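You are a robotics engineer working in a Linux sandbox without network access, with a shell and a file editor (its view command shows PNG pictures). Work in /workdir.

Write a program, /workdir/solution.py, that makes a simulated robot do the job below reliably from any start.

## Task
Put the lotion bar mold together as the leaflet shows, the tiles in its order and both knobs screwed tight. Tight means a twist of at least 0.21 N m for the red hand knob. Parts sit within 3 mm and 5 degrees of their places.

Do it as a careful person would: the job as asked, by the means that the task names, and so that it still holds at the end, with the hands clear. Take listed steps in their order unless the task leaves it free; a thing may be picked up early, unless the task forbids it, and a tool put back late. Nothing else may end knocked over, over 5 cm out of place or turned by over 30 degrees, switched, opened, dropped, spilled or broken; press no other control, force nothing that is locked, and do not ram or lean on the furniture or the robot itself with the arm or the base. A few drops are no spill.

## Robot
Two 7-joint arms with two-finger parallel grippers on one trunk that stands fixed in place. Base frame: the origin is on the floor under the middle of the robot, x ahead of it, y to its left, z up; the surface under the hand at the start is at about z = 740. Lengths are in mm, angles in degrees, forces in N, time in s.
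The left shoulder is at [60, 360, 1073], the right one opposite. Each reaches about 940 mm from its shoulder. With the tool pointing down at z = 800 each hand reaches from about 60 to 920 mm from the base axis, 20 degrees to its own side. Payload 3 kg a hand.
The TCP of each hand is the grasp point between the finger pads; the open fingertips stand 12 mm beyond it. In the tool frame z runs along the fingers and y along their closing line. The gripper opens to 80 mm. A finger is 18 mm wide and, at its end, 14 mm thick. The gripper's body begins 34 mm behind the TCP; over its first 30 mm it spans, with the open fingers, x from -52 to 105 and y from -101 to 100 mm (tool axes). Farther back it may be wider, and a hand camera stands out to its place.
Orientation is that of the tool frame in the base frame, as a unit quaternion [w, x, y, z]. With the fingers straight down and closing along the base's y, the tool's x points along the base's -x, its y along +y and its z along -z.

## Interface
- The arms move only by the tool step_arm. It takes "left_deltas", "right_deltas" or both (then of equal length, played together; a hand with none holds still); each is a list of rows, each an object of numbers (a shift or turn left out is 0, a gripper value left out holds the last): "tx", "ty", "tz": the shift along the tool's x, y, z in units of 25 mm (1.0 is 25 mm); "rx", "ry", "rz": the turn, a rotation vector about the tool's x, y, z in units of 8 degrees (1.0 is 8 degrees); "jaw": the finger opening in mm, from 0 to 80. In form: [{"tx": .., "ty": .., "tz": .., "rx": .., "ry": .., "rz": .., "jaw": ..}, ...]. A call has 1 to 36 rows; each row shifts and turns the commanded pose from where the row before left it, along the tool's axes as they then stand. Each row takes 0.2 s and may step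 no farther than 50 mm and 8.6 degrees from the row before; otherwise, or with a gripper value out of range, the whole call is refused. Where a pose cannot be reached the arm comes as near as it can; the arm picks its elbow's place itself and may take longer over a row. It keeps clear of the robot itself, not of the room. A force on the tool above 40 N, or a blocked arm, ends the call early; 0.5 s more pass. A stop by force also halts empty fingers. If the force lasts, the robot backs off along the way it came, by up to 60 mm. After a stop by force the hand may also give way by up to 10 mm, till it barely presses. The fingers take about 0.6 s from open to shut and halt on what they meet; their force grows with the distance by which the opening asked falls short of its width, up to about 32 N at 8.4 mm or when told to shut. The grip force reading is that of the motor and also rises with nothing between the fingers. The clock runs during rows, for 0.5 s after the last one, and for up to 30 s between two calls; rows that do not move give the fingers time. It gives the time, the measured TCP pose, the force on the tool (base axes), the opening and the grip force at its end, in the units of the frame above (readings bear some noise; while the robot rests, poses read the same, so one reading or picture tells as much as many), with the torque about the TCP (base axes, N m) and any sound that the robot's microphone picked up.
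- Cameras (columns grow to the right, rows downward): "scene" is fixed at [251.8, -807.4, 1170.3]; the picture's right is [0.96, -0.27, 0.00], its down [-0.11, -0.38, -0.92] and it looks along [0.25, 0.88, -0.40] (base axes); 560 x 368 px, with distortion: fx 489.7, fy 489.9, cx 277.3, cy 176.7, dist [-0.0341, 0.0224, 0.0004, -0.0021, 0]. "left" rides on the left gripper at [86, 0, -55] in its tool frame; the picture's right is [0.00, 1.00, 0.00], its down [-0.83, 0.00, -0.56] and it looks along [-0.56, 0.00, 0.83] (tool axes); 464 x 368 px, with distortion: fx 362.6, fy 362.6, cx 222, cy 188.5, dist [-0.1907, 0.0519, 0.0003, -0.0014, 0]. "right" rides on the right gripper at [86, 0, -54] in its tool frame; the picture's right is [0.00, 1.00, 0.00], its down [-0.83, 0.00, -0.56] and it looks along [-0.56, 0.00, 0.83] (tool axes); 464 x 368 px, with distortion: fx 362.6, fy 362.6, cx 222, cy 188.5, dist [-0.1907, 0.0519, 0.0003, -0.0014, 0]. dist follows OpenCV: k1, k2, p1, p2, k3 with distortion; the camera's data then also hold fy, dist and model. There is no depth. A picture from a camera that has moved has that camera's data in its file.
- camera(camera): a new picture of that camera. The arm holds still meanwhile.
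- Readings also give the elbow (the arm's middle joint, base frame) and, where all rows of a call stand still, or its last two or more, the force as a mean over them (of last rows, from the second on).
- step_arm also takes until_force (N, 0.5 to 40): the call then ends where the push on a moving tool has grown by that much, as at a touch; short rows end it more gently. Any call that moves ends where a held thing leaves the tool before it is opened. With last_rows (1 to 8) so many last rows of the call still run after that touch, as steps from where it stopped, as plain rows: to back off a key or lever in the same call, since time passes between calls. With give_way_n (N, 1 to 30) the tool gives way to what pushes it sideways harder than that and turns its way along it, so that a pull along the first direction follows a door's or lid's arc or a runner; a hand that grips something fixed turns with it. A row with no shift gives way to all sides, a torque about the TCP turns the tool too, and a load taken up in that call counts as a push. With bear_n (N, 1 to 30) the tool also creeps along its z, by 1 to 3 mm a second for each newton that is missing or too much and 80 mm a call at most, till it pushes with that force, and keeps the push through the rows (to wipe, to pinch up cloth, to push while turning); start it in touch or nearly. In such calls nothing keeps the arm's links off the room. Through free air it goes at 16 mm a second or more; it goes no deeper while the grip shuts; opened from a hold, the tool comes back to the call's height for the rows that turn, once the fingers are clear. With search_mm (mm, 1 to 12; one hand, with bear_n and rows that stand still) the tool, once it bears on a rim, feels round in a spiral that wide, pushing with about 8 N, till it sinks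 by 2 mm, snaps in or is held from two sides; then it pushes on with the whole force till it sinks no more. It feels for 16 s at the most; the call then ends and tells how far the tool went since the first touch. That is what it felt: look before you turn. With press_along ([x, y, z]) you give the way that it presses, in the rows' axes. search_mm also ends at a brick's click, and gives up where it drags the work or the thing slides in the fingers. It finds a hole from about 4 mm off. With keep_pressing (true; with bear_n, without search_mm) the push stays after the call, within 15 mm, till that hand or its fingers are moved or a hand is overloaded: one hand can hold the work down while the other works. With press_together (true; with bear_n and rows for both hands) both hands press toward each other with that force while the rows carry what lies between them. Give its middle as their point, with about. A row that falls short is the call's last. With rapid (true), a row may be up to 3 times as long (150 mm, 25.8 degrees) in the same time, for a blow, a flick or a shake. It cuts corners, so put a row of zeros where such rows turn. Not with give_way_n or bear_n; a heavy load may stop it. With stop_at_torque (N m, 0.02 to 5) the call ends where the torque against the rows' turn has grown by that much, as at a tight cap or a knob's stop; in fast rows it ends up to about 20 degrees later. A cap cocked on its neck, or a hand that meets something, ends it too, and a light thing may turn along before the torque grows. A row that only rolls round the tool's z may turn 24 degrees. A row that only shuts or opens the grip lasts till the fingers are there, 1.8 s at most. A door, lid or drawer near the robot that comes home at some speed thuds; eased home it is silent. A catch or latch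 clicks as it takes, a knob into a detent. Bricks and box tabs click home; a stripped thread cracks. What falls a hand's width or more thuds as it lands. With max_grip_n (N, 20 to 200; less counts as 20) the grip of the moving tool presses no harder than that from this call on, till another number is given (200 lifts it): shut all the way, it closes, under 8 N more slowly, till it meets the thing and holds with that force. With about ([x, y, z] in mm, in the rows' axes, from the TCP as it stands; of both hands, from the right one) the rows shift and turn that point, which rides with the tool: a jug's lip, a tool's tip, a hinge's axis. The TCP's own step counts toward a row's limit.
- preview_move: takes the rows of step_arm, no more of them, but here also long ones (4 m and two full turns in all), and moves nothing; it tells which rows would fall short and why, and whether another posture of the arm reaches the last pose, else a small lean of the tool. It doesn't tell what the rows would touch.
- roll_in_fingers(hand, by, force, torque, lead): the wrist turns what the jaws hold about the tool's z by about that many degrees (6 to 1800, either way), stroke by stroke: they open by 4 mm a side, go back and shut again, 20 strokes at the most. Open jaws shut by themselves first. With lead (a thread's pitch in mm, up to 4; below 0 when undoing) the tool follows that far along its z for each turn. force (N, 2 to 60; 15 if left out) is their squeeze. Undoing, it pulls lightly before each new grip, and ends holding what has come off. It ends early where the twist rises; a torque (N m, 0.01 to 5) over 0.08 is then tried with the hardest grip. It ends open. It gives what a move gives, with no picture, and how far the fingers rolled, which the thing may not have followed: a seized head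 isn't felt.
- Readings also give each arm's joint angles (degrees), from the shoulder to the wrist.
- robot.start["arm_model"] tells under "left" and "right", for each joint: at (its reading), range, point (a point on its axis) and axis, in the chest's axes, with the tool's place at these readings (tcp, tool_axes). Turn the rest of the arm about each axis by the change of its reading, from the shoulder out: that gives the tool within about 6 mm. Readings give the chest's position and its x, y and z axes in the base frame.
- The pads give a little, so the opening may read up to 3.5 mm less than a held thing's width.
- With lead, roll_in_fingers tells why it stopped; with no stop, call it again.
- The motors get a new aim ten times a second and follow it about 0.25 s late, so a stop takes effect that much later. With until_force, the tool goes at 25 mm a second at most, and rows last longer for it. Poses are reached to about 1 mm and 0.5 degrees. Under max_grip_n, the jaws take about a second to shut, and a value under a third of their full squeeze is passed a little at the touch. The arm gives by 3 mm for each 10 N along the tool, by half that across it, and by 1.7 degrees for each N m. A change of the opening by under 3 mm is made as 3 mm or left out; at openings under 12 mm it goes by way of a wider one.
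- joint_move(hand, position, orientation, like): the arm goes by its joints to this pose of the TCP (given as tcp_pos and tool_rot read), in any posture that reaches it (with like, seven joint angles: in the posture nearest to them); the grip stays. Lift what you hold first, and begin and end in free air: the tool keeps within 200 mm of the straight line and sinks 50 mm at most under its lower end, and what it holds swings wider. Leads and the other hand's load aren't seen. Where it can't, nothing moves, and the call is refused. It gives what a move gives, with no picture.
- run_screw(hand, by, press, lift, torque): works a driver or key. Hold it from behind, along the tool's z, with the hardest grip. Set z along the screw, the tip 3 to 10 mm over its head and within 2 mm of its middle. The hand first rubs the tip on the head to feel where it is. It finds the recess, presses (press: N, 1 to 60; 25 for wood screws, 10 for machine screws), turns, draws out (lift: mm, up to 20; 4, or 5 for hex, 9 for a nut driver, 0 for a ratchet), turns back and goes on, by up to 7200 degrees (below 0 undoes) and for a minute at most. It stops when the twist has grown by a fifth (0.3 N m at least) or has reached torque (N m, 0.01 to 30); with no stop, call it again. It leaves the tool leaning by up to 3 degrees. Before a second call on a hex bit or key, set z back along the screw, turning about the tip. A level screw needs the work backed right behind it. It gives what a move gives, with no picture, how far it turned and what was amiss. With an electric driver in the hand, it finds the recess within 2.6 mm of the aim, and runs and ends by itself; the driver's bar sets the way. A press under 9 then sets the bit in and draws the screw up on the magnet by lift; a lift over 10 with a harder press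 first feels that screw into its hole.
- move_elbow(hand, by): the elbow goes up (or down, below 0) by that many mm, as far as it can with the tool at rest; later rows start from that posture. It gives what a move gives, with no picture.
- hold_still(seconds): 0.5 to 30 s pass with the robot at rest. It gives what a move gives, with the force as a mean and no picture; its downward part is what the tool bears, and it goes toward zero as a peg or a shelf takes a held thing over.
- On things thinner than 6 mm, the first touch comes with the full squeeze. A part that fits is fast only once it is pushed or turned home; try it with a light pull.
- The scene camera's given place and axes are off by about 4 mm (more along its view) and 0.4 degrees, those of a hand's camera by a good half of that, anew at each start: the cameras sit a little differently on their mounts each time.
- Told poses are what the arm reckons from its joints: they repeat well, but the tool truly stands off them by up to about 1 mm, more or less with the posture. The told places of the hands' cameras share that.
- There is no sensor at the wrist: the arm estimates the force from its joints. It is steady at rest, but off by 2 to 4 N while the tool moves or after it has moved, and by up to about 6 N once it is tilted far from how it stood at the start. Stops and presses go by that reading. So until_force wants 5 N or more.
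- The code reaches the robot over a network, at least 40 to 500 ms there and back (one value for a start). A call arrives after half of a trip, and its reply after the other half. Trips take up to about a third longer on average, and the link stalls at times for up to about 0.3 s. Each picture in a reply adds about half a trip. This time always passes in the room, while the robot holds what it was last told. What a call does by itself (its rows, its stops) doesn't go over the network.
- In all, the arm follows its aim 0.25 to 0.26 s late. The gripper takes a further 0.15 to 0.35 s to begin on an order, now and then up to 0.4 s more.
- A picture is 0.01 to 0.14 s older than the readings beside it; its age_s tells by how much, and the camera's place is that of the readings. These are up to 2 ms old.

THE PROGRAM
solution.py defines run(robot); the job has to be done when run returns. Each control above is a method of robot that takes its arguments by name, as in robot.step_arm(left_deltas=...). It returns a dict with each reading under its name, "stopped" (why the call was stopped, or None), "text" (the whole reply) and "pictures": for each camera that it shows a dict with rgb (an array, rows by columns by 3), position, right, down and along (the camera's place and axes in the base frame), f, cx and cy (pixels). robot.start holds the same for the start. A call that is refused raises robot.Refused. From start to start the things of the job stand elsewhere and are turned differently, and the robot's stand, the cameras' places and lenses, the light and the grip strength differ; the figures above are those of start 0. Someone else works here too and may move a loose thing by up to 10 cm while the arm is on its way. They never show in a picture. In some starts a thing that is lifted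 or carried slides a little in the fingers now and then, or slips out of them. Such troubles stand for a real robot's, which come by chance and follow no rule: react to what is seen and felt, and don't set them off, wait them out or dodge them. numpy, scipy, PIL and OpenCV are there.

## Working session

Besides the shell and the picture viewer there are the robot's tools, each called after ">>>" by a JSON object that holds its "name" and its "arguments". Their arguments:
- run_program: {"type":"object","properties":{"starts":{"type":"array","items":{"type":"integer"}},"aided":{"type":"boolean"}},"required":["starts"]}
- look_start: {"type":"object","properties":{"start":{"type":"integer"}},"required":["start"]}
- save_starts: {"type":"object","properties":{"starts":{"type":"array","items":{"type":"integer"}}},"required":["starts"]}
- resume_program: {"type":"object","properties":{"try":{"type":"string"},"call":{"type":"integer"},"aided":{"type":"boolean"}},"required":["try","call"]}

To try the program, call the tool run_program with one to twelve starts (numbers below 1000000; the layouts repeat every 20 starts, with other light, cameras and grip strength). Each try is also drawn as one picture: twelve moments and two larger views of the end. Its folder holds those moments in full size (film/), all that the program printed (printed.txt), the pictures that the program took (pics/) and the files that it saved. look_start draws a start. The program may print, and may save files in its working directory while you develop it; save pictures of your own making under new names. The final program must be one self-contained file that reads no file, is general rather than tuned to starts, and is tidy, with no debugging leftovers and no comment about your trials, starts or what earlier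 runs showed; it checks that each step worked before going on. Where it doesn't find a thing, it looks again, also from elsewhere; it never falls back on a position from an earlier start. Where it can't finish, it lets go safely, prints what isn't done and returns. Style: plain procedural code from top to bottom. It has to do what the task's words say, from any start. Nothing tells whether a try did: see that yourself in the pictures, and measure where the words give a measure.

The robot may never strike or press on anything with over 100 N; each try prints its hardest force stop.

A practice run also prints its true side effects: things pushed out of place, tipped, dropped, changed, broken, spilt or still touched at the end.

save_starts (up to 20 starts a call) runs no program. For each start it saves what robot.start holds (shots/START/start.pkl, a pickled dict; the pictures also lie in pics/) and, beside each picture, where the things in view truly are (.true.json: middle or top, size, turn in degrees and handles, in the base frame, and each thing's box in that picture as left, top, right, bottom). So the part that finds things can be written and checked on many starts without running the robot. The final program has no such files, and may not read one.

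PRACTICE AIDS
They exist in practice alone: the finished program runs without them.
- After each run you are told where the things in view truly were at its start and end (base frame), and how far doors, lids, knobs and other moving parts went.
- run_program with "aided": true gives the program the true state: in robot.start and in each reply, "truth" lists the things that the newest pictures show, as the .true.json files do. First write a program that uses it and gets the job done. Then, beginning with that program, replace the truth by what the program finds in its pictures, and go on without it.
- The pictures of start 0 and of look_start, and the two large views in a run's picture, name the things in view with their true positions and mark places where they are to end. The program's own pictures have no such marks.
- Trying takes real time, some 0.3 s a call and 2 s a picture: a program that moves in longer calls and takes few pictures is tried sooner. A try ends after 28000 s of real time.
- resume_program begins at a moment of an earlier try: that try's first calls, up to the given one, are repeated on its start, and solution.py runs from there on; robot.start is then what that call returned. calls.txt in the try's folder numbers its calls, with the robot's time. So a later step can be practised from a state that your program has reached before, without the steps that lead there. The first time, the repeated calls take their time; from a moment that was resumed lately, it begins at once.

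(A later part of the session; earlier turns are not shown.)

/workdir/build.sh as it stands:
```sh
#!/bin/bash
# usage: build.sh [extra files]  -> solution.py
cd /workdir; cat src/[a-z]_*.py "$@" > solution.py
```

```bash
cd /workdir && ls runs | tail -20 && python ev.py runs/047_* 2>&1 | head -120
```

```text
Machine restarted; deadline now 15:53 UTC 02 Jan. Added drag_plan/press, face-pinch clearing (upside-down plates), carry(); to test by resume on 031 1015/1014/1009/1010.
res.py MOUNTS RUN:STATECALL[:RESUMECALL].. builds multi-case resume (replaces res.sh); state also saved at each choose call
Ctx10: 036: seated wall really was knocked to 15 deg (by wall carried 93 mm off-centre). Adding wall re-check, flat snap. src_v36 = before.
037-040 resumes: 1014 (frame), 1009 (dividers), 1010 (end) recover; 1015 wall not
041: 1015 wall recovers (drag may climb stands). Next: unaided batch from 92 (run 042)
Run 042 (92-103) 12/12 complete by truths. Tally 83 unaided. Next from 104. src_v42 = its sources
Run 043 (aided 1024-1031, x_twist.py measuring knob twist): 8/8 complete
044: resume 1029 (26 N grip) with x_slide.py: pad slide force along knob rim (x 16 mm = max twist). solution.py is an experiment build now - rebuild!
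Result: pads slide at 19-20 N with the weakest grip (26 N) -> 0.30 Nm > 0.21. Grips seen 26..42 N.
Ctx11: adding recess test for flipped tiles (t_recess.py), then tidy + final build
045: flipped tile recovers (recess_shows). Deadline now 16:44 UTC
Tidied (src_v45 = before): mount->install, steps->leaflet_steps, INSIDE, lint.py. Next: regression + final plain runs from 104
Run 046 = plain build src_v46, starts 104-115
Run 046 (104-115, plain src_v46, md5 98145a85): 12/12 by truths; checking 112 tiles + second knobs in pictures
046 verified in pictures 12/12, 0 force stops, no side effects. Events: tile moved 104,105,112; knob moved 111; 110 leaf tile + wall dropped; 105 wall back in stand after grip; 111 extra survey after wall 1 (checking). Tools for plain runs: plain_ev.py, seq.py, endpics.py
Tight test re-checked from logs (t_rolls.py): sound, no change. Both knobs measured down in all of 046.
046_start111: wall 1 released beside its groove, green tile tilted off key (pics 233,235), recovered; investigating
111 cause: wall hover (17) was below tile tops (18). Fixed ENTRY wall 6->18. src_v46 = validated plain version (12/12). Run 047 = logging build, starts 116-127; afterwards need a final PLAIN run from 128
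046_start108
046_start109
046_start110
046_start111
046_start112
046_start113
046_start114
046_start115
047_start116
047_start117
047_start118
047_start119
047_start120
047_start121
047_start122
047_start123
047_start124
047_start125
047_start126
047_start131
== runs/047_start116 The mold is put together and both knobs are tight.
   [39] tile yellow: plan(l c2.4 t0 w54) PICK-lost@52v15 INSPECT-no@57v17 survey@95v29(16) plan(l c2.4 t0 w54) push1
   [450] knob red: plan(l c3.5 t52 w32 REGRIP) setdown@463 plan(l c1.5 t0 w32) push8
   [489] tighten: t t t t t t T t T T
== runs/047_start117 The mold is put together and both knobs are tight.
   [66] tile purple: plan(l c2.3 t0 w54) PICK-lost@77v23 plan(l c4.2 t0 w54) push0
   [128] tile pink: plan(l c5.2 t0 w54) slid(-1,4,-2)@144v45 push-0
   [153] tile orange: plan(l c3.4 t8 w54) {SLIP5}@165 plan(l c3.4 t8 w54) slid(0,2,-2)@182v57 bear(-0,-0,-2)@187v58 search(-1,1,-1)@188v58 push3
   [441] tighten: t t t t t t T t T {the twist at the wrist rose to the torque asked for}@523 t T T
== runs/047_start118 The mold is put together and both knobs are tight.
   [66] tile purple: plan(l c2.1 t0 w54) bear(0,0,-0)@85v25 search(-4,-0,-4)@86v25 push-0
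   [118] tile pink: plan(l c2.3 t0 w54) slid(-0,2,-3)@134v41 push0
   [172] wall pale: plan(l c-0.4 t0 w8) {SLIP5}@180 survey@221v66(11) plan(l c-0.4 t0 w8) push-0
   [291] end teal: plan(r c4.3 t0 w8) slid(0,17,0)@303v90 bear(0,-0,-14)@306v90 push0
   [313] divider pale: plan(r c1.4 t0 w4) slid(0,12,0)@325v96 bear(0,0,-0)@328v96 push2
   [398] frame dark: plan(l c1.7 t0 w12) slid(1,4,4)@414v120 push-1
   [454] knob red: plan(l c49.6 t82 w32 REGRIP) setdown@469 plan(l c1.6 t8 w32) push8
   [497] tighten: t t t t t t {the twist at the wrist rose to the torque asked for}@580 T t T T
== runs/047_start119 The mold is put together and both knobs are tight.
   start survey@41v11(15)
   [103] tile green: plan(l c1.7 t0 w34 REGRIP) setdown@120 plan(l c2.5 t0 w54) push0
   [369] frame dark: plan(l c1.8 t0 w12) {SLIP4}@382 LOST@382v108 survey@423v120(3) NOPLAN DRAG@438 survey@481v134(3) NOPLAN DRAG@492 survey@533v148(3) NOPLAN DRAG@548 survey@591v162(3) plan(l c6.5 t8 w12) push1
   [666] tighten: t t t t t t T t {the twist at the wrist rose to the torque asked for}@773 T T
== runs/047_start120 The mold is put together and both knobs are tight.
   [329] divider pale: plan(r c1.3 t0 w4) slid(-0,18,-0)@341v97 push1
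   [434] tighten: t t t t t t T t {the twist at the wrist rose to the torque asked for}@541 T T
== runs/047_start121 The mold is put together and both knobs are tight.
   [41] tile yellow: plan(l c2.2 t0 w54) bear(-0,0,-0)@60v17 search(-2,0,-3)@61v17 push0
   [93] tile green: plan(l c2.4 t0 w54) PICK-lost@102v31 INSPECT-no@107v33 survey@147v45(14) plan(l c2.4 t0 w54) bear(-0,0,-3)@166v51 push1
   [198] tile orange: plan(l c5.0 t0 w54) bear(0,-0,-0)@217v67 search(-2,-0,-3)@218v67 push1
   [459] knob red: plan(l c22.0 t75 w32 REGRIP) setdown@472 plan(l c1.3 t8 w32) push8
   [498] tighten: t t t t t t t t t {the twist at the wrist rose to the torque asked for}@586 t T T
== runs/047_start122 The mold is put together and both knobs are tight.
   [68] tile purple: plan(l c1.6 t0 w54) bear(-0,0,-0)@87v25 search(-5,0,-4)@88v25 push-1
   [95] tile green: plan(l c2.0 t0 w34 REGRIP) setdown@112 plan(l c2.5 t0 w54) push0
   [138] tile pink: plan(l c1.8 t0 w54) bear(0,0,-0)@157v46 search(-7,-2,-3)@158v46 push-0
   [450] tighten: t t t t t t T t T t T T
== runs/047_start123 The mold is put together and both knobs are tight.
   [93] tile green: plan(l c1.9 t0 w34 REGRIP) setdown@110 plan(l c2.5 t0 w54) push0
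   [412] knob red: plan(l c10.2 t150 w32 REGRIP) setdown@425 plan(l c29.1 t75 w32 REGRIP) setdown@443 plan(l c1.4 t8 w32) push7
   [469] tighten: t t t t t t T t T {the twist at the wrist rose to the torque asked for}@588 T
== runs/047_start124 The mold is put together and both knobs are tight.
   [117] tile pink: plan(l c4.1 t0 w54) PICK-lost@126v39 INSPECT-no@131v41 survey@171v53(13) plan(l c1.5 t0 w54) push0
   [392] frame dark: plan(l c1.6 t0 w12) bear(0,0,0)@411v121 search(-5,2,-0)@412v121 push5
   [470] tighten: t t t t t t T t T T
== runs/047_start125 The mold is put together and both knobs are tight.
   [143] tile orange: plan(l c4.7 t8 w54) bear(0,0,-0)@162v49 search(-4,1,-3)@163v49 push0
   [426] tighten: t t t t t t T t T T
== runs/047_start126 The mold is put together and both knobs are tight.
   [391] knob red: plan(l c3.5 t45 w32 REGRIP) setdown@404 plan(l c1.6 t8 w32) push8
   [430] tighten: t t t t t t {the twist at the wrist rose to the torque asked for}@509 t {the twist at the wrist rose to the torque asked for}@521 t T t {the twist at the wrist rose to the torque asked for}@557 T {the twist at the wrist rose to the torque asked for}@569 T
== runs/047_start131 The mold is put together and both knobs are tight.
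   [426] tighten: t t t t t {the twist at the wrist rose to the torque asked for}@497 t t T T
```

```bash
cd /workdir && ./build.sh && python lint.py; md5sum solution.py; wc solution.py; diff -r src src_v46; cat endpics.py; sed -n 1,140p solution.py
```

```text
no docstring: ['shift', 'inverse', 'apply', 'rotation_vector', 'flat_pose', 'length', 'rectangle', 'uprights', 'circle', 'base_shape', 'wall_shape', 'frame_shape', 'knob_shape', 'in_picture', 'stepped', 'take_reading', 'look', 'hand_points', 'seated', 'loose', 'cheapest', 'open_steps', 'run']
1937 lines
514b681c45687737aa8564fa33084b94  solution.py
 1937 13019 96580 solution.py
diff -r src/h_measure.py src_v46/h_measure.py
3,4c3,4
< # how far over its seat a part begins to engage; a wall passes close by the tiles' ends
< ENTRY = {"tile": 5, "wall": 18, "end": 38, "divider": 38, "frame": 21, "knob": 13}
---
> # how far over its seat a part begins to engage
> ENTRY = {"tile": 5, "wall": 6, "end": 38, "divider": 38, "frame": 21, "knob": 13}
import sys,glob,cv2,numpy as np,os
ims=[]
for r in sys.argv[1:]:
    for p in sorted(glob.glob(r+'/pics/*.png'),key=lambda p:int(os.path.basename(p).split('_')[0]))[-2:]:
        im=cv2.rotate(cv2.imread(p),cv2.ROTATE_180); cv2.putText(im,r.split('start')[1]+' '+os.path.basename(p)[:-4],(130,18),0,0.55,(0,255,255),2); ims.append(im)
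while len(ims)%4: ims.append(ims[0]*0)
for k in range(0,len(ims),12):
    part=ims[k:k+12]; cv2.imwrite(f'tmp/end{k//12}.png',np.vstack([np.hstack(part[i:i+4]) for i in range(0,len(part),4)]))
"""Puts the lotion bar mold together: tiles, walls, ends, dividers, clamp frame, knobs.

Every part is found by its colour, and measured by fitting its edges to the hand cameras'
pictures: before it is gripped, in the hand over its seat, and after it is let go.
Lengths are in mm and angles in degrees. A pose is a 4 x 4 matrix.

The state is kept in plain dicts:
  job    the arms, the things on the table, the board, the base and the tiles' order
  arm    the last readings, the pose aimed at, the load and its pose in the hand ("held")
  thing  its kind, colour and pose; once it is fitted, its seat: its pose on the base
  plan   an arm, a part, a grip and where the part is to go
"""
import itertools

import cv2
import numpy as np
from scipy import ndimage
from scipy.spatial.transform import Rotation


# ---------------------------------------------------------------- poses

def shift(x=0.0, y=0.0, z=0.0):
    pose = np.eye(4)
    pose[:3, 3] = x, y, z
    return pose


def turn(x=0.0, y=0.0, z=0.0):
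    """The pose that turns by this rotation vector."""
    pose = np.eye(4)
    pose[:3, :3] = Rotation.from_rotvec([x, y, z], degrees=True).as_matrix()
    return pose


def inverse(pose):
    back = np.eye(4)
    back[:3, :3] = pose[:3, :3].T
    back[:3, 3] = -pose[:3, :3].T @ pose[:3, 3]
    return back


def apply(pose, points):
    return np.asarray(points, float) @ pose[:3, :3].T + pose[:3, 3]


def rotation_vector(pose):
    return Rotation.from_matrix(pose[:3, :3]).as_rotvec(degrees=True)


def difference(pose, other):
    """Shift and turn that lead from other to pose, in base axes."""
    return np.r_[pose[:3, 3] - other[:3, 3], rotation_vector(pose @ inverse(other))]


def nudged(pose, step):
    """The pose shifted and turned about its own origin, in base axes."""
    moved = turn(*step[3:]) @ pose
    moved[:3, 3] = pose[:3, 3] + step[:3]
    return moved


def heading(pose):
    """The direction of the pose's x, seen from above."""
    return np.degrees(np.arctan2(pose[1, 0], pose[0, 0]))


def lean(pose):
    """The angle between the pose's z and the vertical."""
    return np.degrees(np.arccos(np.clip(pose[2, 2], -1, 1)))


def wrapped(angle, period=360.0):
    """The angle nearest to 0 that differs from this one by whole periods."""
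    return (angle + period / 2) % period - period / 2


def flat_pose(x, y, z, yaw):
    return shift(x, y, z) @ turn(z=yaw)


def length(vector):
    return float(np.linalg.norm(vector))


def apart(pose, other):
    """The distance between two poses, seen from above."""
    return length(pose[:2, 3] - other[:2, 3])


# ---------------------------------------------------------------- the parts' shapes
# A shape holds points on its edges, the edges' directions, and boxes that fill it.
# Its origin is the middle of its underside, its x runs along its length.

BASE_TOP = 20.0
STUD_AT, STUD_TOP = 133.0, 79.0
PITCH = 40.0
WALL_AT, WALL_FOOT, WALL_HEIGHT = 32.0, 14.0, 44.0
END_AT = 102.0
PLATE_HEIGHT = 38.0
MOLD_TOP = BASE_TOP + PLATE_HEIGHT
FRAME_THICK, WINDOW = 8.0, (200, 54)
TILE_THICK = 12.0
FINGERTIP = 12.0
# length, thickness and height of the parts that stand on edge
PLATES = {"wall": (236, 8, WALL_HEIGHT), "end": (92, 8, PLATE_HEIGHT), "divider": (92, 4, PLATE_HEIGHT)}
MIDDLE = {"tile": (0, 0, 6), "knob": (0, 0, 11), "wall": (0, 0, 22), "end": (0, 0, 19), "divider": (0, 0, 19),
          "frame": (0, 0, 4)}


def line(start, end, spacing=2.0, facing=(0, 0, 0), also=(0, 0, 0), margin=1.0):
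    """Points on a straight edge; it counts only when seen from the sides facing and also."""
    start, end = np.array(start, float), np.array(end, float)
    size = length(end - start)
    along = (end - start) / size
    count = max(1, int(round((size - 2 * margin) / spacing)))
    spots = margin + (np.arange(count) + 0.5) * (size - 2 * margin) / count
    return np.c_[start + spots[:, None] * along, np.tile(np.r_[along, facing, also], (count, 1))]


def rectangle(x0, x1, y0, y1, z, spacing=2.0):
    corners = [(x0, y0, z), (x1, y0, z), (x1, y1, z), (x0, y1, z)]
    return [line(a, b, spacing) for a, b in zip(corners, corners[1:] + corners[:1])]


def bevelled(x0, x1, y0, y1, z, bevel, spacing=2.0):
    """The outline of a top with bevelled edges: a bevel's foot where it is seen, else its head."""
    edges = []
    for inset, height, side in ((0, z - bevel, 1), (bevel, z, -1)):
        a, b, c, d = x0 + inset, x1 - inset, y0 + inset, y1 - inset
        edges += [line((a, y, height), (b, y, height), spacing, (0, side * s, side)) for y, s in ((c, -1), (d, 1))]
        edges += [line((x, c, height), (x, d, height), spacing / 2, (side * s, 0, side)) for x, s in ((a, -1), (b, 1))]
    return edges


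def uprights(x0, x1, y0, y1, z0, z1, spacing=2.0):
    return [line((x, y, z0), (x, y, z1), spacing) for x in (x0, x1) for y in (y0, y1)]


def circle(x, y, z, radius, count):
```

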